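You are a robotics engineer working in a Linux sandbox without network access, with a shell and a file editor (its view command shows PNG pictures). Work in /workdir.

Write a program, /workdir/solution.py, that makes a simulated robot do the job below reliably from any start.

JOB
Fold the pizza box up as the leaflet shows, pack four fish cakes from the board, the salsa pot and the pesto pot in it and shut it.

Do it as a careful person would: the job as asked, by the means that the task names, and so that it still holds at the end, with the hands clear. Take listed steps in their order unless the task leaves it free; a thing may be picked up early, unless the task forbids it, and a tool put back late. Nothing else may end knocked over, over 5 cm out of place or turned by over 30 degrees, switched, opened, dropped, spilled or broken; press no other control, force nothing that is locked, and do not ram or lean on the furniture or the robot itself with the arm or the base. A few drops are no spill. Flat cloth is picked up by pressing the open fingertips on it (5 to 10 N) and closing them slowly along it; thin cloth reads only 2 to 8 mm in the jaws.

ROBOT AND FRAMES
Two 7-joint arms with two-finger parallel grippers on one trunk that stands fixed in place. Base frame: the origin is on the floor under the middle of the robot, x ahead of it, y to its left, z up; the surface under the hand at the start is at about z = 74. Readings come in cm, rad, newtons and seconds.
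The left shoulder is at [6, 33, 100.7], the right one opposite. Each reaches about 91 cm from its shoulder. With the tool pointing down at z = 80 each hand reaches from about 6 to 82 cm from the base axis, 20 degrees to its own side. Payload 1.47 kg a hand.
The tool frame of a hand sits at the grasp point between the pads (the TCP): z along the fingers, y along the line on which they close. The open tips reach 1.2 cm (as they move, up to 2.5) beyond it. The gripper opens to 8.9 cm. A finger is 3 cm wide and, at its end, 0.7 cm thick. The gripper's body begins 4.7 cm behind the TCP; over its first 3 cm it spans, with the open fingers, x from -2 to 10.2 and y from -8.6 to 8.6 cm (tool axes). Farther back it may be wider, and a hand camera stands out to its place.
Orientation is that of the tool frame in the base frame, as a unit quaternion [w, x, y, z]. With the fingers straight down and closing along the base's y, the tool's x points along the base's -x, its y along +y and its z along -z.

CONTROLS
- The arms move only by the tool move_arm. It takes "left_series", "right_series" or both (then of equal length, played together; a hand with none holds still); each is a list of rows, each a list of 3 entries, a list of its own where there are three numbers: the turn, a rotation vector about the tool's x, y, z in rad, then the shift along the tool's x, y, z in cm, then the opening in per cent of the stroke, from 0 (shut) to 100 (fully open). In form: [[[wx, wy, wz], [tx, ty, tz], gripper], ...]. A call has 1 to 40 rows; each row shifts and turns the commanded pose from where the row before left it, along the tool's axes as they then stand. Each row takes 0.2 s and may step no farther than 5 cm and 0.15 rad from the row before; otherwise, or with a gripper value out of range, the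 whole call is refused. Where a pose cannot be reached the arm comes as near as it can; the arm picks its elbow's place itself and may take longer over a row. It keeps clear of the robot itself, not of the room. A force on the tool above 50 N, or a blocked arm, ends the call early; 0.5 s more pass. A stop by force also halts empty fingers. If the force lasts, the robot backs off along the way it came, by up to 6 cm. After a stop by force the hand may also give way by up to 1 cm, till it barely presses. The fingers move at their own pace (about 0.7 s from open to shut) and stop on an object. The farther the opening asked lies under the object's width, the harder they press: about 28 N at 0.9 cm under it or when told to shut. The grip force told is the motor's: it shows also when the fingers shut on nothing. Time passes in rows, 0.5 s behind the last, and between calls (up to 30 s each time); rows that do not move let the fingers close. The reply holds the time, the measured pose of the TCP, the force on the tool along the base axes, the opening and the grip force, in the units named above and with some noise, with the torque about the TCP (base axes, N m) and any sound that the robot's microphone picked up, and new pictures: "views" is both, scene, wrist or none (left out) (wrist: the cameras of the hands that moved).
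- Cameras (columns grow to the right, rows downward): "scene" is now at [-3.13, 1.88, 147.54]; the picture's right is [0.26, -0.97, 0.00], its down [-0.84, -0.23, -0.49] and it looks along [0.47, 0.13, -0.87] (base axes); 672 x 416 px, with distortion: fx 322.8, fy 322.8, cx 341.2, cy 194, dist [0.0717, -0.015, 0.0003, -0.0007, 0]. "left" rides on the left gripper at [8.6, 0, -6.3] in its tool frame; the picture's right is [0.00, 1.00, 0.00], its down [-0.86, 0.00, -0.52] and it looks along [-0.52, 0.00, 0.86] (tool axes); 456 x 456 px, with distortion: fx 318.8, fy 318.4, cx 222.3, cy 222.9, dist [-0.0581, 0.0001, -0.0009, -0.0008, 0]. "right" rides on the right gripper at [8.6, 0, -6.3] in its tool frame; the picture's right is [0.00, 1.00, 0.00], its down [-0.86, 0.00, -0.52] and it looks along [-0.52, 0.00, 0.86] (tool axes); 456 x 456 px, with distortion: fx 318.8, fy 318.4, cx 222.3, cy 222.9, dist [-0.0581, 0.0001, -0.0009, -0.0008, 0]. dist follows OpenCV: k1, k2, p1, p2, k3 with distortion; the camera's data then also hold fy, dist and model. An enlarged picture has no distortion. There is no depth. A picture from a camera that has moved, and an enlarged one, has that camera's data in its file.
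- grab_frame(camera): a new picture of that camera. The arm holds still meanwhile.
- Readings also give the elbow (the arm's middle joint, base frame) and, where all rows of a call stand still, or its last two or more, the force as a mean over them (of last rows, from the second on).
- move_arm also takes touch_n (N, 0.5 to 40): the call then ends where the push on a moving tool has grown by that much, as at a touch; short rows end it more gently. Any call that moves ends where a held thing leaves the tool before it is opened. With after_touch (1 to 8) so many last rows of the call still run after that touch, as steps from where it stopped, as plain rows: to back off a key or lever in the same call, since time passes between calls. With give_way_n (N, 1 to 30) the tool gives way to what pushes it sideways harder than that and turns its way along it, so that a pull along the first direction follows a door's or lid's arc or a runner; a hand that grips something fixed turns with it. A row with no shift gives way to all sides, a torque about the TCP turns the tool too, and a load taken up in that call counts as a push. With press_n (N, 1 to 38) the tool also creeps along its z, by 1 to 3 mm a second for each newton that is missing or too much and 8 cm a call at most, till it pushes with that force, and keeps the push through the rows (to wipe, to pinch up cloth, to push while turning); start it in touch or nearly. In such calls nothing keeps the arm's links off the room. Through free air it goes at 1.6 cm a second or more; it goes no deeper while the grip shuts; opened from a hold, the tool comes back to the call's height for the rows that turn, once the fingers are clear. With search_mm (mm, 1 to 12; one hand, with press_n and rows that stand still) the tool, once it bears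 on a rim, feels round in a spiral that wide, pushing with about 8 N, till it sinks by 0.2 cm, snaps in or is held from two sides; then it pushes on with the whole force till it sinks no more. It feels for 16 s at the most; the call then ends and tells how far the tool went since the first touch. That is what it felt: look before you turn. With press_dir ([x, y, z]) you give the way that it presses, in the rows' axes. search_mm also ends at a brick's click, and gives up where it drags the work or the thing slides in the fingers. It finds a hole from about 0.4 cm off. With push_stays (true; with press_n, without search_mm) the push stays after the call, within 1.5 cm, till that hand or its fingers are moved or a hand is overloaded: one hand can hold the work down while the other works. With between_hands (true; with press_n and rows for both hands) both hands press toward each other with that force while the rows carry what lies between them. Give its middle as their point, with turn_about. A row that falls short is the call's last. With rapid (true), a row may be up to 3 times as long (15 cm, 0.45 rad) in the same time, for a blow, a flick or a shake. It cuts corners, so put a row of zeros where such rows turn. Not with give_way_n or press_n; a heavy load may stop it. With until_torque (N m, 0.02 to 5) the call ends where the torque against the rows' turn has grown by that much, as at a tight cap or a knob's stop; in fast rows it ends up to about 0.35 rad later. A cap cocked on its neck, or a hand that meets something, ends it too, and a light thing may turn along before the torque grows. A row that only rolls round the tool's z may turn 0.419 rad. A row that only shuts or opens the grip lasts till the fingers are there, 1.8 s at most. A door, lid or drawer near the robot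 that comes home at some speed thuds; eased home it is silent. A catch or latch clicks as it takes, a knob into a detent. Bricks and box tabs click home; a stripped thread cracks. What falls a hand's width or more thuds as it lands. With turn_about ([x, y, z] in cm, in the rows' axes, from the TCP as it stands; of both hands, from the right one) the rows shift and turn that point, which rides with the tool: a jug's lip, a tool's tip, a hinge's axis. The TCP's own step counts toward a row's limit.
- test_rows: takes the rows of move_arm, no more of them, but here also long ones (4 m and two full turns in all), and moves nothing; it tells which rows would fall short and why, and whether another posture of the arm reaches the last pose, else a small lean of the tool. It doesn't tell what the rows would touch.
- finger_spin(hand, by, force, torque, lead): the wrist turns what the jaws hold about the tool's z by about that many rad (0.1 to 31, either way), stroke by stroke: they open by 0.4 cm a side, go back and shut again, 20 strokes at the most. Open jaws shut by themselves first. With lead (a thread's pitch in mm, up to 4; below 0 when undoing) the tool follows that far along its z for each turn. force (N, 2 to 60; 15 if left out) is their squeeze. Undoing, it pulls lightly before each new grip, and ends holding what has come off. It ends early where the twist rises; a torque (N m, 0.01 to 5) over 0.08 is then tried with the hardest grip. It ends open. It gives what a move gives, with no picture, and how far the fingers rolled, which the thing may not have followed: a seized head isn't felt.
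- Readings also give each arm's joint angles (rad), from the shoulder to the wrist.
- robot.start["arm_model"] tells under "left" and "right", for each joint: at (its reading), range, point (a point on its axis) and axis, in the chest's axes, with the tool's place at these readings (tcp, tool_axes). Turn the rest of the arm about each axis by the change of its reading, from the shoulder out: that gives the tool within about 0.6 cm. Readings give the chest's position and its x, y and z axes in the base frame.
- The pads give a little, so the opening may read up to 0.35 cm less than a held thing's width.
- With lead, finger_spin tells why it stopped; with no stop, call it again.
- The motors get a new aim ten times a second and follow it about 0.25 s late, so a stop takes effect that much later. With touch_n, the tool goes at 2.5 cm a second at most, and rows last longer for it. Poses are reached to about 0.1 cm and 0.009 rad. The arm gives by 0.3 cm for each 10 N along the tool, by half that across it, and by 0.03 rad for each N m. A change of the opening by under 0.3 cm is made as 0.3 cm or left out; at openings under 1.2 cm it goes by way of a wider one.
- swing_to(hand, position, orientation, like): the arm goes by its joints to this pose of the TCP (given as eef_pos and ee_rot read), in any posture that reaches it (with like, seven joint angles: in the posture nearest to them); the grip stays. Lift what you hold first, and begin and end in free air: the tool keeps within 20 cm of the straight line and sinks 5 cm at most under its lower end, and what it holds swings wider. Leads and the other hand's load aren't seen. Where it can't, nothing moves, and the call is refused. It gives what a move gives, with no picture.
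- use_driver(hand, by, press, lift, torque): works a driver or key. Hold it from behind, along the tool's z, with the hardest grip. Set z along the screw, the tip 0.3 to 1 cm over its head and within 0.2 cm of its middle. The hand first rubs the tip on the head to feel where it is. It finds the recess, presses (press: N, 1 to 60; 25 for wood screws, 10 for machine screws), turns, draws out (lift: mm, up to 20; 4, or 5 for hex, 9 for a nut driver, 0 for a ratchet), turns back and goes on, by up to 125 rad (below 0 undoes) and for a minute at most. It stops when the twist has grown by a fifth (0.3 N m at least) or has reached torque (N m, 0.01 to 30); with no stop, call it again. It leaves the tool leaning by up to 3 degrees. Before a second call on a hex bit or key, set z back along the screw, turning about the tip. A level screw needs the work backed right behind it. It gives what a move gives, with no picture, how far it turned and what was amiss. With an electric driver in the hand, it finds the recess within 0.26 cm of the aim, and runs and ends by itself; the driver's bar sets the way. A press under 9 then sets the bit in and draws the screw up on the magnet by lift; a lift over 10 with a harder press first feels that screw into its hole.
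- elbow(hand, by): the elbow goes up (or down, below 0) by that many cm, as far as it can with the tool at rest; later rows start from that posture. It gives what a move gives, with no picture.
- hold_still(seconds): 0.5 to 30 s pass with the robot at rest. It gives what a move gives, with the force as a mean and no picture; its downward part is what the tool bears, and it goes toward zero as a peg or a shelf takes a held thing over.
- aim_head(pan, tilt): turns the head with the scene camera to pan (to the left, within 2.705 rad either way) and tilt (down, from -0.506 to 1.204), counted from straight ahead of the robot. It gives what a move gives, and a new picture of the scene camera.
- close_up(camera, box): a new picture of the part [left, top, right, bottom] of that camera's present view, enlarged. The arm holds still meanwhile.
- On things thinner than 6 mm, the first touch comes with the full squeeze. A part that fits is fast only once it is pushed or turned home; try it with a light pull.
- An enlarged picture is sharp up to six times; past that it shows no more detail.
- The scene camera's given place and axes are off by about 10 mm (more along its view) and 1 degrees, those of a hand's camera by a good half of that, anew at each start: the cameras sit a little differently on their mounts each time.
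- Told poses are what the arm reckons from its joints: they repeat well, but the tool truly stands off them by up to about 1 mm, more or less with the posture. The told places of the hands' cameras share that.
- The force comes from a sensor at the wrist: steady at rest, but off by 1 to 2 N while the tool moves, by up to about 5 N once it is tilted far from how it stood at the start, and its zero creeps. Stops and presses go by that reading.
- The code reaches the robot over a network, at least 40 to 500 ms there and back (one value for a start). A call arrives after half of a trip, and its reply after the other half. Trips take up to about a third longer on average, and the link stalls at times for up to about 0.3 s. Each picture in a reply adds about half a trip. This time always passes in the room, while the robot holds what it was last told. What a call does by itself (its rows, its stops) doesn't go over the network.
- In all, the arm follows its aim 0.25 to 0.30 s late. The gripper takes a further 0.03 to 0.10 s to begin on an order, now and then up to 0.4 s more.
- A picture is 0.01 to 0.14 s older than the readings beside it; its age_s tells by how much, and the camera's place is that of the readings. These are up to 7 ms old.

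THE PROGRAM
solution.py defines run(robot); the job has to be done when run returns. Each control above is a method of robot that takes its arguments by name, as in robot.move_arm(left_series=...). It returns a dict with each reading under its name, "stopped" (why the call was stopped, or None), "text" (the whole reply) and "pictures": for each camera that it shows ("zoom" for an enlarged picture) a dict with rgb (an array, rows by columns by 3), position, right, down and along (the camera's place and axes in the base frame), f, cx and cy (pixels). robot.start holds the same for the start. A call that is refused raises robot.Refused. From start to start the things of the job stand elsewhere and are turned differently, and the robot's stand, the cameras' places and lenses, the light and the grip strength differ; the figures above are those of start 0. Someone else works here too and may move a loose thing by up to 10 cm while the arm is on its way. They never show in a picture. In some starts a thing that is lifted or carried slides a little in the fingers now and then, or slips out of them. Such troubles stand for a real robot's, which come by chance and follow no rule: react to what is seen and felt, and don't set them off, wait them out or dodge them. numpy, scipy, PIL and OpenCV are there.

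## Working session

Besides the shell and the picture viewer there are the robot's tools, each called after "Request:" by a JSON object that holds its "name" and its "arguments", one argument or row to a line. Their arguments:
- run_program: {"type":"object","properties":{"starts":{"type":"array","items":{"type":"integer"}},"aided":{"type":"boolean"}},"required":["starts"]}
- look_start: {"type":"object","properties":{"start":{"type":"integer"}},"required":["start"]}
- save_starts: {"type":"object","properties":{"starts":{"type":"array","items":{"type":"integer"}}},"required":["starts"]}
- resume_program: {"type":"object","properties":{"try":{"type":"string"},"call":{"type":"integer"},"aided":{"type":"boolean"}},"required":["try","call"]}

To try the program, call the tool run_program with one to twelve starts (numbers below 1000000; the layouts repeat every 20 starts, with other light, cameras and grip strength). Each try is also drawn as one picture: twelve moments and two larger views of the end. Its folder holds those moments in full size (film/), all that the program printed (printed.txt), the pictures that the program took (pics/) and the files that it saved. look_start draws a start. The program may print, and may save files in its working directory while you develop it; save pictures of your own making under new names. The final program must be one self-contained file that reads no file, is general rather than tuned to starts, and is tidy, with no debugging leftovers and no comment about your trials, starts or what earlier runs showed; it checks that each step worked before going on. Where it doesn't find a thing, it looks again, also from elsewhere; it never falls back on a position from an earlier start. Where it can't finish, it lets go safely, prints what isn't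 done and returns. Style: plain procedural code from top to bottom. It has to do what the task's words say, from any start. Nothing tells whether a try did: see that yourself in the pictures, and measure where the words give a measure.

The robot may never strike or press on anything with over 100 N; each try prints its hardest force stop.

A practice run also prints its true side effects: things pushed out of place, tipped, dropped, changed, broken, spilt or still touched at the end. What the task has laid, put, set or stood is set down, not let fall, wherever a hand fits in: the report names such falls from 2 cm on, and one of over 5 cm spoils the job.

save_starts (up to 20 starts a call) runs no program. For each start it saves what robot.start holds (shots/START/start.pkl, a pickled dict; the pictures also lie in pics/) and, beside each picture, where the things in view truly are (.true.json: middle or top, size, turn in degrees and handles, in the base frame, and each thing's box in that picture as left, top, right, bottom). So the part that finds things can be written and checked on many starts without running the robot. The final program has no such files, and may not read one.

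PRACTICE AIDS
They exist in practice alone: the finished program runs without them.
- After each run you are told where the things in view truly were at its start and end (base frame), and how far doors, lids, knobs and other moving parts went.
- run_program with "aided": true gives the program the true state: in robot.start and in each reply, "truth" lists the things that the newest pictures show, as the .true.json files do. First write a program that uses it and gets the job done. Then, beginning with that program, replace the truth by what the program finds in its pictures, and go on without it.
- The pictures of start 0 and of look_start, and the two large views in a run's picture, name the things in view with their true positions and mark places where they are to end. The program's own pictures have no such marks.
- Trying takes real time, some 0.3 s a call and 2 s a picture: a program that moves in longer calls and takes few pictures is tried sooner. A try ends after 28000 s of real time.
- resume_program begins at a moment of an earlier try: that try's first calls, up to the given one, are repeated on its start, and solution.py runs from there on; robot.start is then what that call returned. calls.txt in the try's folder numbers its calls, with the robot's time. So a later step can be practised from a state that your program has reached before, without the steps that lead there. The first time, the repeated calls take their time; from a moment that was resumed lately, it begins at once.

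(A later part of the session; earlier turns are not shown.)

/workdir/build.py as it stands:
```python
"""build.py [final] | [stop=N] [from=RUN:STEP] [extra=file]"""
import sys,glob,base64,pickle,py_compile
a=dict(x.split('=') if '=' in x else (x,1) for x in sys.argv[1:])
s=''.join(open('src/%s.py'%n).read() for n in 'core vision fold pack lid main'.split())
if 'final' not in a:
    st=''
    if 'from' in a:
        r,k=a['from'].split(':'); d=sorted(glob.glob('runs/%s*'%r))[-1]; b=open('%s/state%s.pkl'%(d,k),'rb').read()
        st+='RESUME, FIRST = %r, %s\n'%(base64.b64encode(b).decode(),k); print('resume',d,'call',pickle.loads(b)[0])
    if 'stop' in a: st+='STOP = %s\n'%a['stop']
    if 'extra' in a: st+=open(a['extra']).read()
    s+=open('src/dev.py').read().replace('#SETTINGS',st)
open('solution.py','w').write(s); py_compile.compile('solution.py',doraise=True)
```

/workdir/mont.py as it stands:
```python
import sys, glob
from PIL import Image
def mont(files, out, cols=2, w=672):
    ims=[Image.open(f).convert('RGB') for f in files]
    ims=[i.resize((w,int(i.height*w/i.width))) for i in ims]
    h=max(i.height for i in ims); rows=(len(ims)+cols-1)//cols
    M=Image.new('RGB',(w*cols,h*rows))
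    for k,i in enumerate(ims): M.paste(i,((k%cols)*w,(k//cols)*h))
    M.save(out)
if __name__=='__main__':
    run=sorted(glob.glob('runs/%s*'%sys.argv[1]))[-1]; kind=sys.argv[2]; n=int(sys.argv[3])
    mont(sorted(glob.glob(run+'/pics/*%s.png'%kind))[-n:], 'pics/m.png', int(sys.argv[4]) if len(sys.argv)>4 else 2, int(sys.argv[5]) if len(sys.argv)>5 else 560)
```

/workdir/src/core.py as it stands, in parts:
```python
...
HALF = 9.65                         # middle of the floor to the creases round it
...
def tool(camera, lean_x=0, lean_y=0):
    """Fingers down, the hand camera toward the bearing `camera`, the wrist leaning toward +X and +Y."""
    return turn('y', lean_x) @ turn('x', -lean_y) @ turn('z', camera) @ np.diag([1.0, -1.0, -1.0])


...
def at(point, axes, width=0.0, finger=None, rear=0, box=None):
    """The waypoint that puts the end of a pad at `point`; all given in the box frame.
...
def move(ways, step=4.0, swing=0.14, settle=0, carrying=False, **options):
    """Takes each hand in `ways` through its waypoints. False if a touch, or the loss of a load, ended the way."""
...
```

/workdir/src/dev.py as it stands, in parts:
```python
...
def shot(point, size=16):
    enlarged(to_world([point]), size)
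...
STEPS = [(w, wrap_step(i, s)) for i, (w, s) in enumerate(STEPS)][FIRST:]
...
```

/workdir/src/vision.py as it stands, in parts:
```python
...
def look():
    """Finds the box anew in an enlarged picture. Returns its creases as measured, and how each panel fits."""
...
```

```bash
cd /workdir && cut -c1-190 runs/056_start0/brief.txt; tail -3 runs/056_start0/calls.txt; cat runs/031_start0/printed.txt | head -40
```

```text
== step 0 lay_out call 0
1 t7 survey:618<lay_out:693 L[36.1 46.1 24.7] F[-0.1 0.0 0.1] w8.9 g0.1 R[35.9 -52.0 24.7] F[0.3 -0.1 0.0] w8.9 g0.1 
2 t8 survey:620<lay_out:693 L[36.0 46.0 24.7] F[-0.4 0.0 -0.1] w8.9 g0.2 R[35.9 -52.0 24.7] F[0.1 -0.3 0.1] w8.9 g0.1 
   fit 2 fit_box:1128<survey:621 [35.7 -8.8 2.5] share 1.00/281 box[0.56 0.01 -0.50] 
3 t13 press_down:648<drag_blank:661 L[-0.0 10.2 8.7] F[0.1 0.1 -0.5] w0.0 g22.3 R[1.9 -28.0 8.7] F[-0.2 -0.5 0.3] w0.0 g22.8 
   fit 4 fit_box:1128<look:532 [35.7 -8.9 2.5] share 1.00/190 box[0.61 0.06 -0.49] 
5 t15 press_down:652<drag_blank:661 L[0.0 10.1 0.7] F[-3.3 2.8 11.9] w0.0 g21.5 R[1.9 -28.0 0.7] F[-3.5 0.9 11.9] w0.0 g22.6 
6 t16 bear:215<press_down:653 L[0.0 10.1 0.7] F[-0.9 1.4 12.9] w0.0 g22.1 R[2.0 -28.0 0.7] F[-1.3 1.8 13.3] w0.0 g21.3 
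   fit 7 fit_box:1128<look:532 [35.7 -8.9 2.5] share 0.96/184 box[0.60 0.08 -0.50] 
8 t19 drag_blank:667<lay_out:694 L[1.7 5.0 0.7] F[-2.0 4.7 11.6] w0.0 g22.1 R[2.0 -33.2 0.7] F[0.3 4.8 14.6] w0.0 g22.6 
9 t21 rise:263<drag_blank:669 L[-0.1 10.0 8.4] F[0.0 0.3 -0.4] w0.0 g22.6 R[1.9 -28.0 8.5] F[0.2 -0.2 0.0] w0.0 g22.5 
10 t23 calibrate:676<lay_out:695 L[-0.1 12.0 22.6] F[0.0 0.1 -0.1] w8.9 g0.1 R[-0.1 -28.0 23.9] F[-0.2 -0.1 0.5] w8.9 g0.1 
   fit 11 fit_box:1128<look:532 [37.0 -13.5 0.3] share 0.99/233 box[0.55 0.01 -0.27] 
14 t27 calibrate:681<lay_out:695 L[-0.0 38.0 23.9] F[0.1 0.1 -0.1] w8.9 g0.0 R[2.0 -10.0 24.0] F[0.1 0.3 0.3] w8.9 g0.0 
16 t30 calibrate:681<lay_out:695 L[-0.0 38.0 23.9] F[0.1 -0.4 -0.2] w8.9 g0.1 R[0.1 3.9 23.9] F[0.1 -0.0 0.2] w8.9 g0.1 
18 t36 calibrate:683<lay_out:695 R[-0.1 -34.0 21.9] F[0.2 -0.4 0.1] w8.9 g0.0 
   fit 19 fit_box:1128<calibrate:685 [37.5 -13.5 -0.0] share 0.99/795 box[0.05 -0.03 0.04] 
== done 0 t36 [37.5 -13.5 -0.0] box[0.05 -0.03 0.04] 
== step 1 fold_sides call 20
21 t40 press_down:648<hold:709 L[-4.1 1.6 8.9] F[-0.2 0.1 -0.2] w0.0 g18.9 R[12.5 -1.6 8.9] F[0.0 -0.4 0.2] w0.0 g22.9 
   fit 22 fit_box:1128<look:532 [37.5 -13.5 -0.0] share 0.94/174 box[0.06 -0.04 0.02] 
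23 t43 press_down:652<hold:709 L[-4.1 1.5 0.8] F[-2.6 2.5 10.7] w0.0 g19.3 
24 t45 bear:215<press_down:653 L[-4.1 1.4 0.7] F[-4.4 6.7 23.6] w0.0 g22.0 
25 t46 bear:215<press_down:653 L[-4.1 1.4 0.8] F[1.3 -1.6 24.0] w0.0 g22.1 
26 t47 bear:215<press_down:653 L[-4.1 1.4 0.7] F[-2.4 4.3 34.6] w0.0 g22.4 
27 t49 bear:215<press_down:653 L[-4.1 1.4 0.8] F[0.2 -0.9 28.9] w0.0 g21.6 
   fit 28 fit_box:1128<look:532 [37.6 -13.5 -0.0] share 0.95/169 box[0.08 0.05 0.02] 
29 t51 fold_panel:726<fold_sides:779 R[12.0 -1.6 8.2] F[0.0 -0.4 0.0] w7.1 g0.0 
30 t53 fold_panel:729<fold_sides:779 R[12.1 -1.6 0.3] F[-0.1 -0.5 3.4] w7.1 g0.6 
31 t55 fold_panel:730<fold_sides:779 R[10.8 -1.6 0.4] F[9.9 0.1 -0.2] w7.3 g4.9 
32 t56 bear:215<fold_panel:731 L[-4.3 1.5 0.8] F[-0.8 0.2 31.2] w0.0 g21.6 R[10.7 -1.6 0.4] F[11.3 -0.3 0.5] w7.3 g5.4 
33 t57 bear:215<fold_panel:731 L[-4.3 1.5 0.7] F[-2.8 2.1 35.4] w0.0 g21.6 R[10.7 -1.7 0.4] F[13.3 -1.1 0.1] w7.3 g7.1 
34 t60 fold_panel:734<fold_sides:779 R[9.5 -1.7 3.3] F[10.7 -2.3 2.0] w7.3 g6.0 ls=39
35 t61 fold_panel:736<fold_sides:779 R[11.7 -1.6 1.7] F[0.1 -0.2 0.0] w7.1 g0.1 ls=16
36 t63 fold_panel:741<fold_sides:779 R[10.5 -1.6 0.9] F[1.6 0.4 0.0] w7.1 g0.4 
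37 t66 fold_panel:745<fold_sides:779 R[8.4 -1.5 3.9] F[5.5 -0.4 1.9] w3.1 g3.0 ls=85
38 t68 fold_panel:749<fold_sides:779 R[5.7 -1.5 2.8] F[3.9 -0.9 9.7] w2.6 g1.2 lbe=-6 lfe=-6 ls=138
39 t73 fold_panel:750<fold_sides:779 L[-4.3 1.5 0.7] F[-2.8 1.7 35.2] w0.0 g21.9 R[5.6 -1.5 2.7] F[3.7 -0.8 8.8] w2.5 g1.1 lbe=-11 lfe=-11
40 t76 fold_panel:752<fold_sides:779 R[11.7 -1.6 8.2] F[0.0 -0.7 0.2] w7.1 g0.0 lbe=-1 lfe=-1 ls=81
41 t77 rise:263<fold_sides:780 L[-4.7 2.4 6.7] F[-0.2 -0.1 0.0] w0.0 g18.9 
42 t79 press_down:648<hold:709 L[-12.5 1.5 8.9] F[-0.4 0.3 0.0] w0.0 g19.4 R[4.1 -1.5 8.9] F[-0.2 -0.1 0.0] w0.0 g22.8 
   fit 43 fit_box:1128<look:532 [37.2 -13.0 -0.6] share 0.95/134 box[0.12 -0.01 -0.41] fs=84(0/0)
44 t81 press_down:652<hold:709 R[4.2 -1.6 0.7] F[-4.8 -1.7 18.3] w0.0 g21.9 
45 t83 bear:215<press_down:653 R[4.2 -1.6 0.7] F[-5.5 -0.6 28.3] w0.0 g22.0 
46 t84 bear:215<press_down:653 R[4.2 -1.6 0.7] F[0.1 0.6 27.6] w0.0 g22.2 
   fit 47 fit_box:1128<look:532 [37.2 -13.0 -0.5] share 0.84/135 box[0.10 -0.03 -0.45] fs=84(0/0)
48 t85 fold_panel:726<fold_sides:779 L[-12.0 1.6 8.2] F[0.0 -0.1 0.5] w7.1 g0.5 
49 t87 fold_panel:729<fold_sides:779 L[-12.0 1.5 0.3] F[-2.2 2.5 6.4] w7.2 g2.3 
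50 t89 fold_panel:730<fold_sides:779 L[-10.7 1.5 0.3] F[-7.8 0.5 5.7] w7.3 g5.1 
51 t91 bear:215<fold_panel:731 L[-10.6 1.5 0.3] F[-10.9 0.1 3.9] w7.3 g6.3 R[4.2 -1.6 0.7] F[-0.9 0.3 32.0] w0.0 g21.5 
52 t92 bear:215<fold_panel:731 L[-10.4 1.5 0.3] F[-12.3 0.7 2.5] w7.3 g7.2 R[4.3 -1.6 0.7] F[-0.3 0.1 32.8] w0.0 g22.5 
53 t95 fold_panel:734<fold_sides:779 L[-9.6 1.7 2.7] F[-13.0 1.9 0.8] w7.3 g7.0 rs=30
54 t96 fold_panel:736<fold_sides:779 L[-11.5 1.6 1.7] F[-0.1 -0.1 0.0] w7.1 g0.1 rs=10
55 t98 fold_panel:741<fold_sides:779 L[-10.3 1.5 0.9] F[-2.4 -0.0 -0.1] w7.2 g1.5 
56 t100 fold_panel:745<fold_sides:779 L[-8.2 1.5 3.7] F[-5.5 -1.6 -0.1] w3.0 g3.0 rs=82
57 t103 fold_panel:749<fold_sides:779 L[-5.3 1.4 2.7] F[-7.0 3.8 9.8] w2.6 g3.1 rbe=-10 rfe=-10 rs=140
58 t108 fold_panel:750<fold_sides:779 L[-5.2 1.4 2.6] F[-6.3 2.6 7.7] w2.5 g3.3 R[4.5 -1.6 0.7] F[2.3 0.1 32.0] w0.0 g21.9 rbe=-14 rfe=-14
59 t111 fold_panel:752<fold_sides:779 L[-11.5 1.7 8.2] F[-0.6 -0.2 -0.1] w7.2 g0.0 rbe=-1 rfe=-1 rs=82
60 t112 rise:263<fold_sides:780 R[3.4 -1.6 7.5] F[-0.1 -0.1 -0.1] w0.0 g23.0 
== done 1 t112 [37.2 -13.0 -0.5] box[0.00 -0.03 -0.45] ls=81 rs=82
== step 2 fold_front_ears call 60
61 t114 press_down:648<hold:709 L[-13.0 14.1 10.0] F[-0.3 0.4 0.0] w0.0 g23.2 R[0.1 -3.1 8.7] F[0.2 0.0 -0.1] w0.0 g22.6 
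   fit 62 fit_box:1128<look:532 [37.1 -13.0 -1.5] share 1.00/87 box[0.08 0.04 0.52] fs=82(7/7) ns=75(26/26)
63 t116 press_down:652<hold:709 R[0.1 -3.1 0.7] F[-6.0 -3.3 22.4] w0.0 g21.3 
64 t118 bear:215<press_down:653 R[0.1 -3.1 0.7] F[-4.7 0.2 28.4] w0.0 g21.5 
65 t119 bear:215<press_down:653 R[0.1 -3.1 0.7] F[-0.7 0.1 28.2] w0.0 g21.1 
   fit 66 fit_box:1128<look:532 [37.2 -13.0 -1.5] share 0.94/90 box[0.01 0.03 0.52] fs=82(8/8) ns=74(26/26)
67 t120 fold_ear:765<fold_front_ears:785 L[-13.7 13.1 9.0] F[-0.1 0.1 -0.3] w0.0 g22.9 
68 t123 fold_ear:767<fold_front_ears:785 L[-9.8 7.2 2.2] F[-0.1 0.5 0.0] w4.4 g0.6 rfe=152 rs=80
69 t125 fold_ear:768<fold_front_ears:785 L[-8.8 7.3 2.2] F[0.2 0.1 0.0] w2.2 g0.2 rfe=154 rs=85
70 t127 fold_ear:771<fold_front_ears:785 L[-9.8 14.1 8.9] F[-0.2 0.3 -0.1] w5.0 g0.1 rfe=84 rs=79
71 t129 fold_ear:765<fold_front_ears:786 L[13.6 13.0 9.0] F[-0.7 0.2 -0.5] w0.0 g21.1 
72 t132 fold_ear:767<fold_front_ears:786 L[9.7 7.1 2.2] F[-0.8 0.3 0.2] w4.4 g0.3 lfe=144
73 t134 fold_ear:768<fold_front_ears:786 L[8.8 7.2 2.2] F[2.7 0.8 -0.4] w2.3 g1.4 lfe=151 ls=93
74 t136 fold_ear:771<fold_front_ears:786 L[9.7 14.0 9.0] F[-0.2 0.1 -0.1] w5.0 g0.0 lfe=81 ls=79
== done 2 t136 [37.2 -13.0 -1.5] box[0.21 -0.07 -0.48] lfe=81 ls=79 rfe=84 rs=79
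== step 3 fold_front_wall call 74
   fit 75 fit_box:1128<look:532 [37.3 -13.1 -2.2] share 0.96/171 box[0.11 0.02 0.24] fs=80(21/21) ns=75(26/26) nfe=82(0/0) ffe=85(6/6)
76 t139 fold_panel:726<fold_front_wall:791 L[-0.0 16.1 8.4] F[-0.4 -0.3 -0.3] w8.9 g0.1 
77 t142 fold_panel:729<fold_front_wall:791 L[-0.0 16.1 0.4] F[-0.8 0.3 3.7] w8.9 g1.3 
78 t143 fold_panel:730<fold_front_wall:791 L[0.1 15.2 0.3] F[0.1 15.8 7.3] w8.9 g0.8 
79 t145 bear:215<fold_panel:731 L[0.1 15.2 0.3] F[1.3 14.3 3.7] w8.9 g1.3 R[0.0 -3.1 0.7] F[-0.3 -2.6 33.1] w0.0 g22.2 
80 t147 fold_panel:734<fold_front_wall:791 L[-0.1 12.0 6.7] F[-0.3 0.0 -0.0] w8.9 g0.0 iw=-2 wt=3
81 t149 fold_panel:736<fold_front_wall:791 L[-0.1 16.1 1.8] F[-0.5 -0.1 -0.3] w8.9 g0.1 
82 t151 fold_panel:729<fold_front_wall:791 L[-0.0 16.1 0.4] F[-2.2 1.0 4.6] w8.9 g0.9 
83 t153 fold_panel:730<fold_front_wall:791 L[0.1 15.2 0.3] F[-0.8 15.4 7.1] w8.9 g1.4 
84 t154 bear:215<fold_panel:731 L[0.1 15.2 0.3] F[1.3 14.0 3.6] w8.9 g1.4 R[0.0 -3.1 0.7] F[-0.5 -3.3 33.1] w0.0 g21.9 
85 t157 fold_panel:734<fold_front_wall:791 L[0.1 12.2 6.6] F[0.8 5.1 1.7] w8.9 g1.0 fw=21 iw=14 wt=28
86 t158 fold_panel:736<fold_front_wall:791 L[-0.0 16.1 1.8] F[-0.0 0.4 0.2] w8.9 g0.1 fw=3 iw=-0 wt=9
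87 t160 fold_panel:741<fold_front_wall:791 L[-0.0 14.9 1.1] F[0.3 2.1 0.0] w8.9 g1.2 
88 t162 fold_panel:745<fold_front_wall:791 L[-0.0 10.9 6.9] F[-0.8 4.0 1.5] w5.1 g2.1 fw=39 iw=10 wt=43
89 t168 fold_panel:750<fold_front_wall:791 L[-0.0 10.9 7.0] F[-0.3 3.9 1.6] w5.0 g1.9 R[0.0 -3.2 0.7] F[-0.6 -3.5 33.3] w0.0 g22.2 
90 t169 fold_panel:752<fold_front_wall:791 L[-0.1 16.1 8.3] F[-0.7 0.1 -0.4] w8.9 g0.0 fw=20 iw=1 wt=21
== done 3 t169 [37.3 -13.1 -2.2] box[0.01 -0.09 0.24] fw=20 lfe=81 ls=79 rfe=84 rs=79 wt=21
== step 4 roll_inner_wall call 90
   fit 91 fit_box:1128<look:532 [37.3 -13.2 -2.1] share 0.86/126 box[0.03 0.02 0.11] fs=80(20/20) ns=71(25/26) nfe=82(0/0) ffe=82(0/0) fw=33(1/6)
92 t172 roll_inner_wall:806 L[0.0 21.1 4.0] F[-0.3 0.2 0.1] w0.0 g22.7 
93 t175 roll_inner_wall:807 L[0.1 8.2 5.5] F[-0.5 4.4 5.7] w4.7 g1.7 fw=92 iw=16 lfe=99 rfe=98 wt=40
94 t180 roll_inner_wall:809 L[0.2 8.2 2.9] F[-10.6 12.1 39.7] w3.5 g20.2 iw=105 lfe=92 ls=85 rfe=92 rs=85 wt=36
95 t183 roll_inner_wall:811 L[0.2 9.3 2.2] F[-0.8 5.1 12.1] w0.9 g26.3 iw=122 lfe=90 ls=88 rfe=90 rs=88 wt=57
96 t185 roll_inner_wall:813 L[-0.1 9.2 1.7] F[0.6 -1.7 2.3] w3.0 g1.1 fw=89 iw=113 wt=47
97 t186 roll_inner_wall:814 L[-0.1 9.3 6.1] F[-0.5 0.9 0.4] w0.0 g22.6 fw=52 iw=79 lfe=81 ls=82 rfe=84 rs=82 wt=31
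98 t188 roll_inner_wall:815 L[-0.1 8.8 5.1] F[-3.2 -1.8 9.2] w0.0 g22.7 fw=54 iw=89 lfe=87 ls=90 rfe=87 rs=90 wt=33
99 t189 roll_inner_wall:816 L[-0.0 9.2 8.0] F[0.1 0.5 -0.1] w0.0 g23.1 fw=51 iw=66 lfe=81 ls=82 rfe=84 rs=82 wt=28
FAILED at 99 roll_inner_wall box[0.03 0.02 0.11] fw=51 iw=66 lfe=81 ls=82 rfe=84 rs=82 wt=28
Traceback (most recent call last):
  File "solution.py", line 1172, in wrapped
    try: step()
         ~~~~^^
  File "solution.py", line 818, in roll_inner_wall
    raise Trouble('the tabs did not click into their slots')
<run_path>.Trouble: the tabs did not click into their slots

101 t191 let_go:1053 L[-0.1 9.2 7.9] F[-0.1 0.3 0.0] w1.2 g0.0 
102 t192 rise:263<let_go:1054 L[-0.0 9.3 18.0] F[0.2 0.5 -0.3] w1.2 g0.2 
103 t195 let_go:1053 R[0.1 -3.0 0.8] F[0.4 -0.1 2.2] w1.1 g0.0 
104 t196 rise:263<let_go:1054 R[-0.5 -3.1 16.4] F[-0.5 -0.3 -0.1] w1.2 g0.2 
102 192.4 s move_arm
103 194.9 s move_arm
104 196.4 s move_arm
  ! 2 stopped in row 3 (left hand): the held thing left the tool; the commanded pose is now the measured one
3 t205 front held tip[0.03 9.41 2.27] F[-0.0 0.8 0.6] w1.0 box[0.1 0.1 0.0] fw=90 iw=98 lfe=90 ls=89 rfe=90 rs=89 wt=82
5 t209 slid tip[-0.02 9.33 2.27] F[-0.1 1.2 3.1] w1.0 box[0.0 0.0 0.0] fw=90 iw=98 lfe=90 ls=89 rfe=90 rs=89 wt=82
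7 t214 ear in tip[7.54 -7.15 2.24] F[-0.5 -0.9 -0.3] w4.4 box[0.1 0.0 0.0] fw=90 iw=98 lfe=90 ls=89 rfe=90 rs=89 wt=82
9 t220 ear shut tip[7.64 -7.18 2.19] F[-0.0 -0.7 -0.1] w2.2 box[0.0 0.0 0.0] fw=90 iw=98 lfe=90 ls=89 rfe=90 rs=89 wt=82
10 t222 ear free tip[7.15 -13.95 8.99] F[-0.7 -0.5 0.0] w5.0 box[0.0 0.0 0.0] fw=90 iw=98 lfe=90 ls=89 rfe=90 rs=89 wt=82
12 t227 ear in tip[-7.57 -7.12 2.20] F[-0.1 -1.2 -0.6] w4.4 box[0.0 0.0 -1.0] fw=90 iw=98 lfe=90 rbe=151 rfe=90 rs=89 wt=82
14 t232 ear shut tip[-7.64 -7.23 2.15] F[-2.5 -1.8 1.2] w2.2 box[0.3 0.1 1.0] fw=90 iw=98 lfe=90 rbe=158 rfe=90 rs=90 wt=82
15 t234 ear free tip[-7.21 -14.00 8.97] F[-0.4 -0.5 -0.1] w5.0 box[0.0 0.0 0.0] fw=90 iw=98 lfe=90 ls=89 rbe=91 rfe=90 rs=90 wt=82
17 t240 seat tip[0.11 -36.57 0.04] F[-0.5 -7.3 5.4] w8.9 box[0.0 0.2 0.0] fw=90 iw=98 lfe=90 rfe=90 rs=90 wt=82
19 t242 edge tip[0.01 -36.47 0.05] F[0.3 -6.0 1.1] w8.9 box[0.0 0.3 -1.0] fw=90 iw=98 lfe=90 rfe=90 rs=90 wt=82
20 t244 lift tip[-0.03 -36.45 0.09] F[0.3 -5.7 0.0] w8.9 box[0.0 0.3 -1.0] fw=90 iw=98 lfe=90 rfe=90 rs=90 wt=82
21 t245 lift tip[0.02 -36.43 0.39] F[0.0 -6.2 -0.1] w8.9 box[0.0 0.3 -1.0] fw=90 iw=98 lfe=90 rfe=90 rs=90 wt=82
22 t246 lift tip[-0.00 -36.41 0.72] F[0.2 -5.8 -0.2] w8.9 box[0.0 0.3 -1.0] fw=90 iw=98 lfe=90 rfe=90 rs=90 wt=82
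23 t248 lift tip[0.07 -36.38 1.17] F[-0.2 -6.4 -0.0] w8.9 box[0.0 0.3 -1.0] fw=90 iw=98 lfe=90 l=2 rfe=90 rs=90 wt=82
24 t249 lift tip[-0.00 -36.30 1.71] F[0.3 -6.8 -0.1] w8.9 box[0.0 0.4 -1.0] fw=90 iw=98 lfe=90 l=3 rfe=90 rs=90 wt=82
25 t250 lift tip[0.03 -36.21 2.39] F[0.0 -7.6 0.1] w8.9 box[0.0 0.4 -1.0] fw=90 iw=98 lfe=90 l=4 rfe=90 rs=90 wt=82
26 t251 lift tip[-0.00 -36.13 3.13] F[0.3 -7.2 0.5] w8.9 box[0.0 0.4 -1.0] fw=90 iw=98 lfe=90 l=5 rfe=90 rs=90 wt=82
27 t253 lift tip[0.04 -35.98 3.99] F[0.6 -7.7 0.8] w8.9 box[0.0 0.4 -1.0] fw=90 iw=98 lfe=90 l=6 rfe=90 rs=90 wt=82
```

```bash
cd /workdir && for r in 026 027 028 029 030; do echo == $r; tail -14 runs/${r}_start0/printed.txt | cut -c1-170; done; sed -n '/^def roll_front/,/^def run/p' runs/028_start0/solution.py | head -40
```

```text
== 026
76 t159 roll tip[0.03 6.49 5.04] F[-3.6 3.7 13.5] w4.4 box[0.0 0.0 0.0] fw=62 iw=12 lfe=89 ls=85 rfe=90 rs=85 wt=90
77 t161 roll tip[0.04 6.58 4.76] F[-6.5 8.6 25.0] w4.2 box[0.0 0.0 0.0] fw=64 iw=9 lfe=92 ls=90 rfe=94 rs=90 wt=99
  ! 78 stopped in row 3 (left hand): the force on the tool passed its limit at 52 N (the readings are from after the stop); the commanded pose is now the measured one
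78 t162 roll tip[0.14 6.94 5.04] F[-14.5 15.5 45.1] w2.9 box[0.0 0.0 0.0] fw=65 iw=9 lfe=92 ls=88 rfe=93 rs=88 wt=96
  ! 79 stopped in row 5 (left hand): the force on the tool passed its limit at 67 N (the readings are from after the stop); the commanded pose is now the measured one
79 t163 roll tip[0.17 7.40 5.15] F[-0.0 1.7 4.3] w1.4 box[0.0 0.0 0.0] fw=66 iw=11 lfe=92 ls=89 rfe=93 rs=89 wt=96
  ! 80 stopped in row 4 (left hand): the force on the tool passed its limit at 60 N (the readings are from after the stop); the commanded pose is now the measured one
80 t165 roll tip[0.26 7.25 5.12] F[-0.9 1.4 3.4] w1.7 box[0.1 -0.2 0.0] fw=68 iw=12 lfe=92 ls=90 rfe=93 rs=90 wt=96
  ! 81 stopped in row 5 (left hand): the force on the tool passed its limit at 62 N (the readings are from after the stop); the commanded pose is now the measured one
81 t166 roll tip[0.31 7.43 5.19] F[0.0 1.1 3.5] w1.1 box[0.1 -0.3 0.0] fw=66 iw=14 lfe=89 ls=90 rfe=90 rs=90 wt=95
  ! 82 stopped in row 6 (left hand): the force on the tool passed its limit at 57 N (the readings are from after the stop); the commanded pose is now the measured one
82 t168 roll tip[0.60 7.84 5.11] F[-0.4 2.4 5.7] w0.0 box[0.3 -0.5 0.0] fw=65 iw=24 lfe=88 ls=90 rfe=88 rs=90 wt=88
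  ! 84 stopped in row 2 (left hand): the held thing left the tool; the commanded pose is now the measured one
84 t170 free tip[-0.06 7.16 6.25] F[-0.1 1.1 0.7] w4.2 box[-0.1 -0.7 1.0] fw=50 iw=18 lfe=82 ls=83 rfe=86 rs=86 wt=76
== 027
3 t153 roll tip[0.10 9.05 8.23] F[0.2 1.6 1.7] w5.6 box[0.0 0.0 0.0] fw=71 iw=12 lfe=85 ls=80 rfe=86 rs=80 wt=44
4 t155 roll tip[0.02 7.69 7.73] F[0.5 1.0 2.4] w5.4 box[0.0 0.0 0.0] fw=81 iw=13 lfe=87 ls=80 rfe=88 rs=80 wt=45
5 t156 roll tip[0.01 6.55 7.12] F[0.3 0.6 3.2] w4.7 box[0.0 0.0 0.0] fw=89 iw=14 lfe=96 ls=80 rfe=95 rs=80 wt=47
6 t158 roll tip[0.02 6.26 6.11] F[-0.6 1.4 5.9] w4.1 box[0.0 0.0 0.0] fw=91 iw=22 lfe=99 ls=82 rfe=99 rs=82 wt=53
7 t159 roll tip[0.03 6.38 5.11] F[-0.6 0.3 7.0] w3.5 box[-0.0 0.1 0.0] fw=91 iw=28 lfe=98 ls=85 rfe=98 rs=85 wt=65
8 t161 roll tip[0.03 6.68 3.84] F[-0.0 1.1 6.5] w3.1 box[-0.0 0.1 0.0] fw=91 iw=28 lfe=94 ls=89 rfe=94 rs=89 wt=89
9 t162 roll tip[0.13 7.19 2.90] F[-0.8 2.4 10.5] w2.6 box[-0.0 0.1 0.0] fw=91 iw=40 lfe=92 ls=90 rfe=92 rs=90 wt=98
10 t164 roll tip[0.10 7.66 2.01] F[-0.4 1.7 9.0] w2.2 box[-0.0 0.1 0.0] fw=91 iw=58 lfe=92 ls=90 rfe=92 rs=90 wt=98
11 t165 roll tip[0.13 7.87 2.06] F[0.3 -2.5 7.2] w2.0 box[-0.0 0.1 0.0] fw=89 iw=62 lfe=90 ls=90 rfe=90 rs=90 wt=97
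12 t166 roll tip[0.12 7.88 2.06] F[0.6 -1.3 9.1] w2.0 box[-0.0 0.1 0.0] fw=89 iw=63 lfe=90 ls=90 rfe=90 rs=90 wt=96
14 t169 free tip[-0.03 7.28 10.08] F[-0.2 0.3 -0.6] w4.0 box[-0.0 0.1 0.0] fw=51 iw=32 lfe=82 ls=83 rfe=86 rs=86 wt=55
== 028
1 t164 roll tip[-0.01 7.18 1.62] F[1.0 -0.3 6.4] w2.6 box[0.0 0.0 0.0] fw=91 iw=55 lfe=92 ls=90 rfe=92 rs=90 wt=98
2 t165 roll tip[-0.05 7.10 0.95] F[0.3 -0.3 8.5] w2.7 box[0.0 0.0 0.0] fw=90 iw=58 lfe=90 ls=90 rfe=91 rs=90 wt=98
3 t166 roll tip[-0.05 7.13 0.93] F[0.8 -2.6 5.8] w2.6 box[0.0 0.0 0.0] fw=90 iw=59 lfe=90 ls=90 rfe=90 rs=90 wt=98
4 t168 roll tip[-0.08 7.36 0.95] F[2.8 -6.1 0.7] w2.5 box[0.0 0.0 0.0] fw=89 iw=63 lfe=90 ls=90 rfe=90 rs=90 wt=96
5 t170 roll tip[-0.12 7.83 1.00] F[2.8 -5.8 -2.8] w2.0 box[-0.1 0.1 1.0] fw=89 iw=81 lfe=90 ls=89 rfe=90 rs=89 wt=84
6 t171 roll tip[-0.15 8.36 1.01] F[2.2 -4.5 -2.0] w1.6 box[-0.1 0.1 1.0] fw=89 iw=98 lfe=90 ls=89 rfe=90 rs=89 wt=73
7 t173 roll tip[-0.14 8.96 1.02] F[0.7 -0.3 -0.1] w1.0 box[-0.1 0.1 0.0] fw=90 iw=109 lfe=90 ls=88 rfe=90 rs=88 wt=71
8 t174 roll tip[-0.15 8.97 1.02] F[2.9 -2.7 -6.7] w1.0 box[-0.1 0.1 1.0] fw=90 iw=109 lfe=90 ls=88 rfe=90 rs=88 wt=71
9 t176 roll tip[-0.20 8.99 1.21] F[3.3 -3.7 -8.7] w1.0 box[-0.1 0.1 1.0] fw=90 iw=109 lfe=90 ls=88 rfe=90 rs=88 wt=71
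10 t177 roll tip[-0.22 8.99 1.07] F[0.7 -1.8 -7.1] w1.0 box[-0.1 0.2 1.0] fw=90 iw=109 lfe=90 ls=88 rfe=90 rs=88 wt=71
11 t178 roll tip[-0.17 8.99 1.03] F[-0.0 0.2 -4.0] w1.0 box[-0.1 0.2 1.0] fw=90 iw=109 lfe=90 ls=88 rfe=90 rs=88 wt=72
12 t179 roll tip[-0.17 8.99 1.02] F[-1.4 1.9 2.8] w1.0 box[-0.1 0.2 1.0] fw=90 iw=108 lfe=90 ls=88 rfe=90 rs=88 wt=72
14 t183 free tip[-0.10 7.28 9.37] F[-0.3 0.1 -0.2] w4.0 box[-0.1 0.2 1.0] fw=90 iw=104 lfe=90 ls=88 rfe=90 rs=88 wt=75
== 029
Traceback (most recent call last):
  File "solution.py", line 443, in run
    if 'wall' in t['name'] : print(t['name'], fm(to_box(t['centre']),2), fm(to_box(t['pivot']),2), t['now'], fm(t['size'],2))
                                                                                                                ~^^^^^^^^
KeyError: 'size'
== 030
pizza box wall top [0.11 9.32 5.00] [0.10 9.62 5.00] 75.0
pizza box back wall [-0.07 -12.12 0.10] [-0.09 -9.72 0.10] 0.0
pizza box inner wall [0.13 8.92 2.80] [0.13 9.02 5.10] 103.8
pizza box front wall [0.10 9.62 2.60] [0.10 9.62 0.10] 89.6
4 t186 press tip[-0.06 9.21 5.38] F[-0.4 0.3 -0.3] w0.0 box[0.0 0.0 0.0] fw=90 iw=103 lfe=90 ls=88 rfe=90 rs=88 wt=76
5 t187 press tip[0.00 9.25 5.22] F[0.0 1.5 2.4] w0.0 box[0.0 -0.1 0.0] fw=90 iw=101 lfe=90 ls=89 rfe=90 rs=89 wt=78
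6 t188 press tip[0.00 9.21 5.17] F[-1.4 2.3 6.8] w0.0 box[0.0 -0.1 0.0] fw=90 iw=98 lfe=90 ls=89 rfe=90 rs=89 wt=81
7 t189 press tip[-0.00 9.15 5.14] F[-3.0 3.7 12.7] w0.0 box[0.0 -0.1 0.0] fw=91 iw=98 lfe=91 ls=89 rfe=91 rs=89 wt=81
8 t191 press tip[-0.00 9.14 5.12] F[-4.2 5.0 16.8] w0.0 box[0.0 -0.1 0.0] fw=91 iw=97 lfe=91 ls=89 rfe=91 rs=89 wt=82
10 t197 free tip[-0.06 9.18 8.99] F[-0.3 0.3 -0.0] w0.0 box[0.0 -0.1 0.0] fw=89 iw=97 lfe=90 ls=89 rfe=90 rs=89 wt=82
def roll_front():
    hand, out = 'left', vec(0, 1, 0)

    def pose(y, z, width):
        return at((0, HALF + y, z), tool(0, 0, 0), width, -out)

    move({hand: [pose(11.5, 12, 0), pose(11.5, 4.5, 0)]})
    move({hand: [pose(*p) for p in ((9.5, 4.6, 0), (7.5, 5.8, 0), (5, 7.2, 0), (2.8, 8, 1))]}, step=1.5)
    for y, z, w in ((0.8, 8.4, 2), (-0.6, 8.2, 3), (-1.7, 7.5, 4), (-2.5, 6.5, 4.2), (-2.8, 5.4, 4.2), (-2.8, 4.4, 4.2), (-2.7, 3.5, 3.8), (-2.4, 2.5, 2.9), (-2.0, 1.6, 2.3), (-1.4, 1.4, 1.7), (-0.9, 1.4, 1.1), (-0.35, 1.4, 0)):
        move({hand: [pose(y, z, w)]}, step=1, settle=2)
        rep('roll', hand, -out)
    move({hand: [pose(-2.5, 1.4, 4)] * 3})
    move({hand: [pose(-2.5, 10, 4)]})
    rep('free', hand, -out)
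def run(robot):
```

```bash
cd /workdir && cat > x.py <<'E'
def roll_inner_wall():
    def pose(y, z, lean=0, width=0):
        return at((0, HALF + y, z), tool(0, 0, lean), width, (0, -1, 0))
    def follow(points, **options):
        for point in points: move({'left': [pose(*point)]}, **dict(options, settle=2))
    look()
    follow([(13, 12, 10), (11.5, 4, 10)])
    follow([(9.5, 4.0, 10), (7.5, 5.3, 15), (5, 6.9, 25, 1), (2.8, 7.8, 35, 3), (0.8, 8.2, 42, 4.8),
            (-0.7, 8.0, 46, 5.6), (-2.0, 7.5, 47, 5.4), (-3.1, 6.8, 44, 4.6)], step=1.5, settle=2)
    shot((0,9,4),7)
    for p in [(-3.3, 5.6, 30, 4.05), (-3.1, 4.6, 17, 3.45), (-2.8, 3.4, 0, 3.0), (-2.4, 2.2, 0, 2.6)]:
        follow([p], step=0.5, settle=2); shot((0,9,4),7)
    follow([(-2.4, 1.0, 0, 2.6)], step=0.5);  shot((0,9,4),7)
STEPS[4]=('roll',roll_inner_wall)
E
python3 build.py from=056:4 stop=4 extra=x.py
```

```text
resume runs/056_start0 call 90
```

Request:
{"name": "resume_program", "arguments": {
  "try": "runs/056_start0",
  "call": 90,
  "aided": true
}}

```text
start 0: the program ran to its end; ended at 196 s after 23 calls; force stops 0; side effects: cake box is still touched; cake box front is still touched; cake box inner is still touched; picture: runs/057_start0/film.png
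truly, at the start (base frame, cm): pizza box middle [36.3, -8.8, 74.1], turned -178.0 degrees; fish cake middle [44.7, 29.6, 76.2], turned 169.0 degrees; pizza box inside top [36.3, -9.0, 74.3], turned -178.0 degrees; fish cake middle [34.0, 35.1, 76.2], turned 19.0 degrees; fish cake middle [36.8, 26.9, 76.2], turned 119.0 degrees; fish cake middle [41.9, 37.8, 76.2], turned 69.0 degrees; salsa pot middle [39.7, 18.4, 76.5], turned -161.0 degrees; pesto pot middle [47.6, 21.1, 76.5], turned -141.0 degrees; pizza box left front ear middle [47.8, 3.9, 74.1], turned to -0.0 degrees (shut 90.0, open 0.0); pizza box left side middle [48.3, -8.4, 74.1], turned to 0.0 degrees (shut 90.0, open 0.0); pizza box front wall middle [35.8, 3.2, 74.1], turned to -0.0 degrees (shut 90.0, open 0.0); pizza box wall top middle [35.7, 6.0, 74.1], turned to -0.0 degrees (shut 90.0, open 0.0); pizza box inner wall middle [35.6, 8.7, 74.1], turned to 0.0 degrees (shut 90.0, open 0.0); pizza box left back ear middle [48.8, -20.4, 74.1], turned to 0.0 degrees (shut 90.0, open 0.0); pizza box back wall middle [36.8, -20.9, 74.1], turned to -0.0 degrees (shut 90.0, open 0.0); board middle [40.8, 28.1, 74.6], turned -161.0 degrees
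truly, at the end (base frame, cm): pizza box middle [37.3, -13.3, 74.1], turned 178.0 degrees; fish cake middle [44.7, 29.6, 76.2], turned 169.0 degrees; pizza box inside top [37.3, -13.5, 74.3], turned 178.0 degrees; fish cake middle [34.0, 35.1, 76.2], turned 19.0 degrees; fish cake middle [36.8, 26.9, 76.2], turned 119.0 degrees; fish cake middle [41.9, 37.8, 76.2], turned 69.0 degrees; salsa pot middle [39.7, 18.4, 76.5], turned -161.0 degrees; pesto pot middle [47.6, 21.1, 76.5], turned -141.0 degrees; pizza box inner wall middle [37.7, -5.0, 77.2], turned to 109.1 degrees (shut 90.0, open 0.0); pizza box front wall middle [37.7, -3.6, 76.6], turned to 89.3 degrees (shut 90.0, open 0.0); pizza box wall top middle [37.7, -3.8, 79.2], turned to 47.9 degrees (shut 90.0, open 0.0); pizza box left front ear middle [44.6, -4.2, 76.7], turned to 89.7 degrees (shut 90.0, open 0.0); pizza box right front ear middle [30.8, -3.7, 76.7], turned to 89.7 degrees (shut 90.0, open 0.0); pizza box back wall middle [36.8, -25.4, 74.1], turned to 0.0 degrees (shut 90.0, open 0.0); pizza box left side middle [47.1, -13.7, 76.6], turned to 86.7 degrees (shut 90.0, open 0.0); pizza box right side middle [27.5, -12.9, 76.6], turned to 86.7 degrees (shut 90.0, open 0.0)
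truly, parts that move: pizza box left front ear turns from 90 (shut) to 0 (open) degrees: -0 at the start, -10.6 to 151.1 on the way, 89.7 at the end; pizza box left side turns from 90 (shut) to 0 (open) degrees: 0 at the start, 0 to 139.6 on the way, 86.7 at the end; pizza box front wall turns from 90 (shut) to 0 (open) degrees: -0 at the start, -0 to 92.6 on the way, 89.3 at the end; pizza box wall top turns from 90 (shut) to 0 (open) degrees: -0 at the start, -0 to 50.3 on the way, 47.9 at the end; pizza box inner wall turns from 90 (shut) to 0 (open) degrees: 0 at the start, -1.6 to 109.1 on the way, 109.1 at the end; pizza box left back ear turns from 90 (shut) to 0 (open) degrees: 0 at the start, -10.6 to 0 on the way, -0.6 at the end; pizza box back wall turns from 90 (shut) to 0 (open) degrees: -0 at the start, -0 to -0 on the way, 0 at the end; pizza box lid flap turns from 90 (shut) to 0 (open) degrees: 0 at the start, 0 to 0.1 on the way, 0.1 at the end
  ! 109 roll_inner_wall:1194 stopped in row 5 (left hand): the held thing left the tool; the commanded pose is now the measured one
t195 113 fw=89 iw=109 lfe=90 ls=87 rfe=90 rs=87 wt=48
```

```bash
cd /workdir && cut -c1-190 runs/057_start0/brief.txt; python3 mont.py 057 zoom 6 3 500
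```

```text
== step 4 roll_inner_wall call 90
   fit 91 fit_box:1128<look:532 [37.3 -13.2 -2.1] share 0.85/124 box[0.03 0.02 0.11] fs=80(19/19) ns=71(25/26) nfe=82(0/0) ffe=82(0/0) fw=33(1/6)
92 t171 roll_inner_wall:1189 L[-0.0 22.6 12.0] F[-0.6 0.3 0.2] w0.0 g22.5 fw=20 lfe=81 ls=79 rfe=84 rs=79 wt=21
93 t173 roll_inner_wall:1189 L[-0.0 21.1 4.0] F[0.3 0.0 -0.4] w0.0 g22.2 
94 t174 roll_inner_wall:1190 L[-0.0 19.1 4.0] F[-0.4 1.8 0.4] w0.0 g22.8 iw=2 wt=23
95 t176 roll_inner_wall:1190 L[-0.1 17.2 5.3] F[-0.2 1.8 0.1] w0.0 g22.3 fw=30 iw=4 wt=29
96 t178 roll_inner_wall:1190 L[-0.1 15.1 6.7] F[-0.3 1.5 -1.1] w1.0 g0.2 fw=46 wt=32
97 t179 roll_inner_wall:1190 L[-0.0 13.7 6.9] F[0.1 1.8 -0.6] w2.9 g0.0 fw=58 iw=6
98 t180 roll_inner_wall:1190 L[-0.1 12.2 6.7] F[-0.4 1.7 0.6] w4.8 g0.1 fw=71 lfe=84 wt=34
99 t182 roll_inner_wall:1190 L[0.0 10.9 6.0] F[-0.5 1.6 1.7] w5.6 g1.2 fw=79 lfe=87 rfe=87 wt=36
100 t183 roll_inner_wall:1190 L[0.0 9.5 5.6] F[1.0 1.7 1.4] w5.3 g0.5 fw=89 lfe=94 rfe=94
101 t184 roll_inner_wall:1190 L[-0.0 8.3 5.5] F[-0.6 4.3 6.6] w4.7 g1.6 fw=92 iw=16 lfe=99 rfe=99 wt=39
103 t186 roll_inner_wall:1194 L[0.0 8.0 5.1] F[-1.2 3.2 9.9] w4.2 g2.8 iw=22 lfe=105 rfe=105 rs=80 wt=50
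105 t188 roll_inner_wall:1194 L[0.0 7.9 4.9] F[-3.2 3.8 14.8] w3.6 g4.2 iw=50 lfe=103 ls=81 rfe=103 wt=39
107 t190 roll_inner_wall:1194 L[0.0 8.0 4.7] F[-4.6 5.3 22.5] w3.6 g12.3 iw=85 lfe=98 rfe=98 rs=82 wt=20
109 t192 roll_inner_wall:1194 L[-0.1 8.5 2.5] F[-2.7 5.5 17.8] w2.5 g3.1 fw=90 iw=100 lfe=91 ls=86 rfe=91 rs=86 wt=48
  ! 109 roll_inner_wall:1194 stopped in row 5 (left hand): the held thing left the tool; the commanded pose is now the measured one
110 t193 roll_inner_wall:1194 L[0.1 8.5 2.4] F[-2.2 1.6 5.2] w2.5 g2.8 
112 t195 roll_inner_wall:1195 L[0.2 8.5 1.3] F[0.1 1.5 6.0] w2.5 g2.6 iw=109
== done 4 t195 [37.3 -13.2 -2.1] box[0.04 -0.08 0.11] fw=89 iw=109 lfe=90 ls=87 rfe=90 rs=87 wt=48
```

View /workdir/pics/m.png

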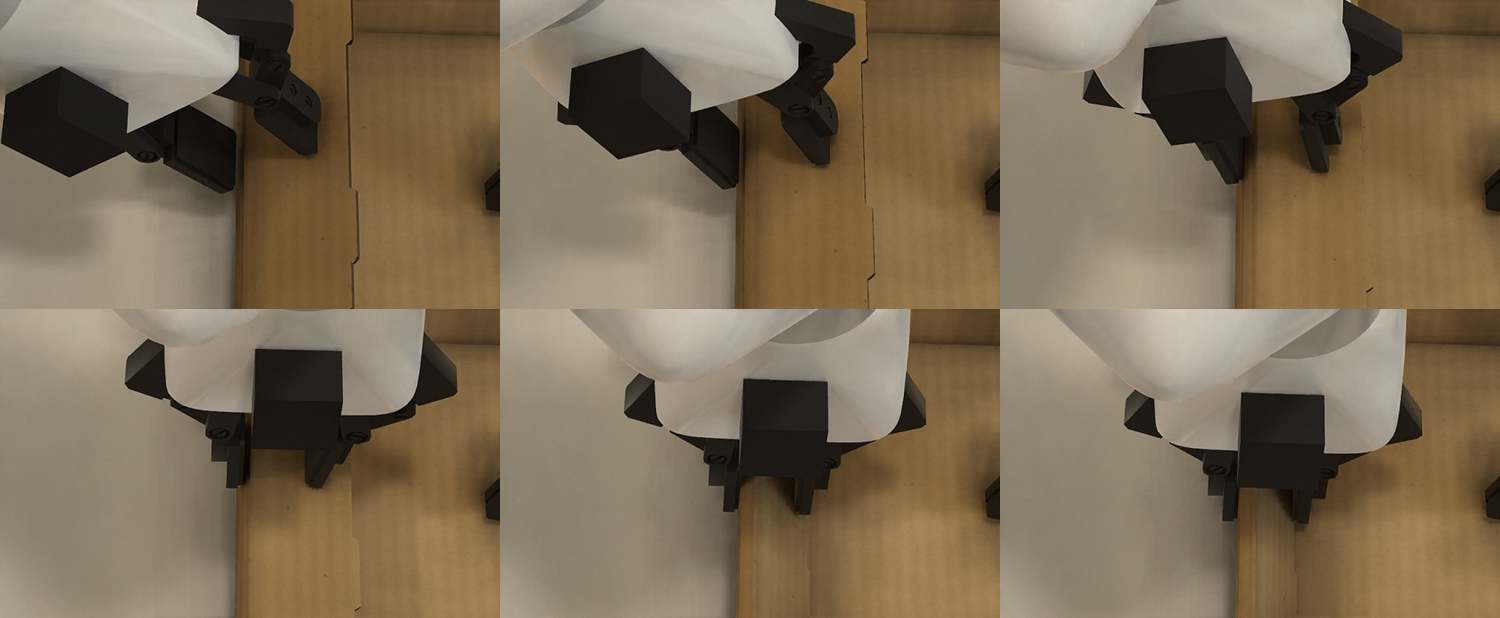

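```bash
cd /workdir && cat > x.py <<'E'
def roll_inner_wall():
    def pose(y, z, lean=0, width=0):
        return at((0, HALF + y, z), tool(0, 0, lean), width, (0, -1, 0))
    def follow(points, **options):
        for point in points: move({'left': [pose(*point)]}, **dict(options, settle=2))
    move({'left':[pose(*p) for p in [(13, 12, 10), (11.5, 3.6, 10)]]})
    move({'left':[pose(*p) for p in [(9.5, 3.8, 10), (7.5, 5.1, 15), (5, 6.6, 25, 1), (2.8, 7.4, 35, 3), (0.8, 7.7, 42, 4.5), (-0.6, 7.6, 48, 5)]]}, step=1.5, settle=2)
    follow([(-1.7,7.2,50,5),(-2.75,6.4,48,4.4),(-3.2,5.7,46,4.9),(-3.55,5.0,42,5.05),(-3.7,3.8,28,4.4),(-3.5,2.6,14,3.8),(-3.0,1.7,3,3.2),(-2.7,0.9,0,2.9)], step=0.5)
    follow([(-2.1, 1.1, 0, 2.3), (-1.7, 1.3, 0, 1.9), (-1.3, 1.5, 0, 1.5), (-0.9, 1.6, 0, 1.1), (-0.35, 1.7)], step=0.25)
    move({'left':[pose(-1.8, 1.6, 0, 3)] * 3})
    follow([(-1.8, 7, 0, 3), (-0.4, 7), (-0.4, 6)])
    follow([(-0.4, 4.5)], step=0.4)
    follow([(-0.4, 8)])
STEPS[4]=('roll',roll_inner_wall)
E
python3 build.py from=056:4 stop=4 extra=x.py
```

```text
resume runs/056_start0 call 90
```

Request:
{"name": "resume_program", "arguments": {
  "try": "runs/056_start0",
  "call": 90,
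  "aided": true
}}

```text
start 0: the program ran to its end; ended at 211 s after 22 calls; force stops 0; side effects: cake box is still touched; cake box inner is still touched; picture: runs/058_start0/film.png
truly, at the start (base frame, cm): pizza box middle [36.3, -8.8, 74.1], turned -178.0 degrees; fish cake middle [44.7, 29.6, 76.2], turned 169.0 degrees; pizza box inside top [36.3, -9.0, 74.3], turned -178.0 degrees; fish cake middle [34.0, 35.1, 76.2], turned 19.0 degrees; fish cake middle [36.8, 26.9, 76.2], turned 119.0 degrees; fish cake middle [41.9, 37.8, 76.2], turned 69.0 degrees; salsa pot middle [39.7, 18.4, 76.5], turned -161.0 degrees; pesto pot middle [47.6, 21.1, 76.5], turned -141.0 degrees; pizza box left front ear middle [47.8, 3.9, 74.1], turned to -0.0 degrees (shut 90.0, open 0.0); pizza box left side middle [48.3, -8.4, 74.1], turned to 0.0 degrees (shut 90.0, open 0.0); pizza box front wall middle [35.8, 3.2, 74.1], turned to -0.0 degrees (shut 90.0, open 0.0); pizza box wall top middle [35.7, 6.0, 74.1], turned to -0.0 degrees (shut 90.0, open 0.0); pizza box inner wall middle [35.6, 8.7, 74.1], turned to 0.0 degrees (shut 90.0, open 0.0); pizza box left back ear middle [48.8, -20.4, 74.1], turned to 0.0 degrees (shut 90.0, open 0.0); pizza box back wall middle [36.8, -20.9, 74.1], turned to -0.0 degrees (shut 90.0, open 0.0); board middle [40.8, 28.1, 74.6], turned -161.0 degrees
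truly, at the end (base frame, cm): pizza box middle [37.3, -13.4, 74.1], turned 178.0 degrees; fish cake middle [44.7, 29.6, 76.2], turned 169.0 degrees; pizza box inside top [37.3, -13.6, 74.3], turned 178.0 degrees; fish cake middle [34.0, 35.1, 76.2], turned 19.0 degrees; fish cake middle [36.8, 26.9, 76.2], turned 119.0 degrees; fish cake middle [41.9, 37.8, 76.2], turned 69.0 degrees; salsa pot middle [39.7, 18.4, 76.5], turned -161.0 degrees; pesto pot middle [47.6, 21.1, 76.5], turned -141.0 degrees; pizza box inner wall middle [37.7, -3.9, 81.0], turned to 14.9 degrees (shut 90.0, open 0.0); pizza box wall top middle [37.8, -2.2, 78.9], turned to 48.5 degrees (shut 90.0, open 0.0); pizza box front wall middle [37.7, -2.9, 76.4], turned to 68.6 degrees (shut 90.0, open 0.0); pizza box back wall middle [36.9, -25.5, 74.1], turned to 0.0 degrees (shut 90.0, open 0.0); pizza box right front ear middle [30.6, -3.6, 76.9], turned to 85.5 degrees (shut 90.0, open 0.0); pizza box left front ear middle [44.8, -4.1, 76.9], turned to 85.2 degrees (shut 90.0, open 0.0); pizza box right side middle [27.4, -13.0, 76.5], turned to 82.5 degrees (shut 90.0, open 0.0); pizza box left side middle [47.3, -13.8, 76.5], turned to 81.7 degrees (shut 90.0, open 0.0)
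truly, parts that move: pizza box left front ear turns from 90 (shut) to 0 (open) degrees: -0 at the start, -0 to 119.1 on the way, 85.2 at the end; pizza box left side turns from 90 (shut) to 0 (open) degrees: 0 at the start, 0 to 88.6 on the way, 81.7 at the end; pizza box front wall turns from 90 (shut) to 0 (open) degrees: -0 at the start, -0 to 94.7 on the way, 68.6 at the end; pizza box wall top turns from 90 (shut) to 0 (open) degrees: -0 at the start, -0 to 83.1 on the way, 48.5 at the end; pizza box inner wall turns from 90 (shut) to 0 (open) degrees: 0 at the start, 0 to 29.6 on the way, 14.9 at the end; pizza box left back ear turns from 90 (shut) to 0 (open) degrees: 0 at the start, 0 to 0 on the way, 0 at the end; pizza box back wall turns from 90 (shut) to 0 (open) degrees: -0 at the start, -0 to -0 on the way, 0 at the end; pizza box right side turns from 90 (shut) to 0 (open) degrees: 78.6 at the start, 78.3 to 88.6 on the way, 82.5 at the end
  ! 106 roll_inner_wall:1192 stopped in row 3 (left hand): the held thing left the tool; the commanded pose is now the measured one
t211 112 fw=69 iw=15 lfe=85 ls=82 rfe=86 rs=82 wt=48
```

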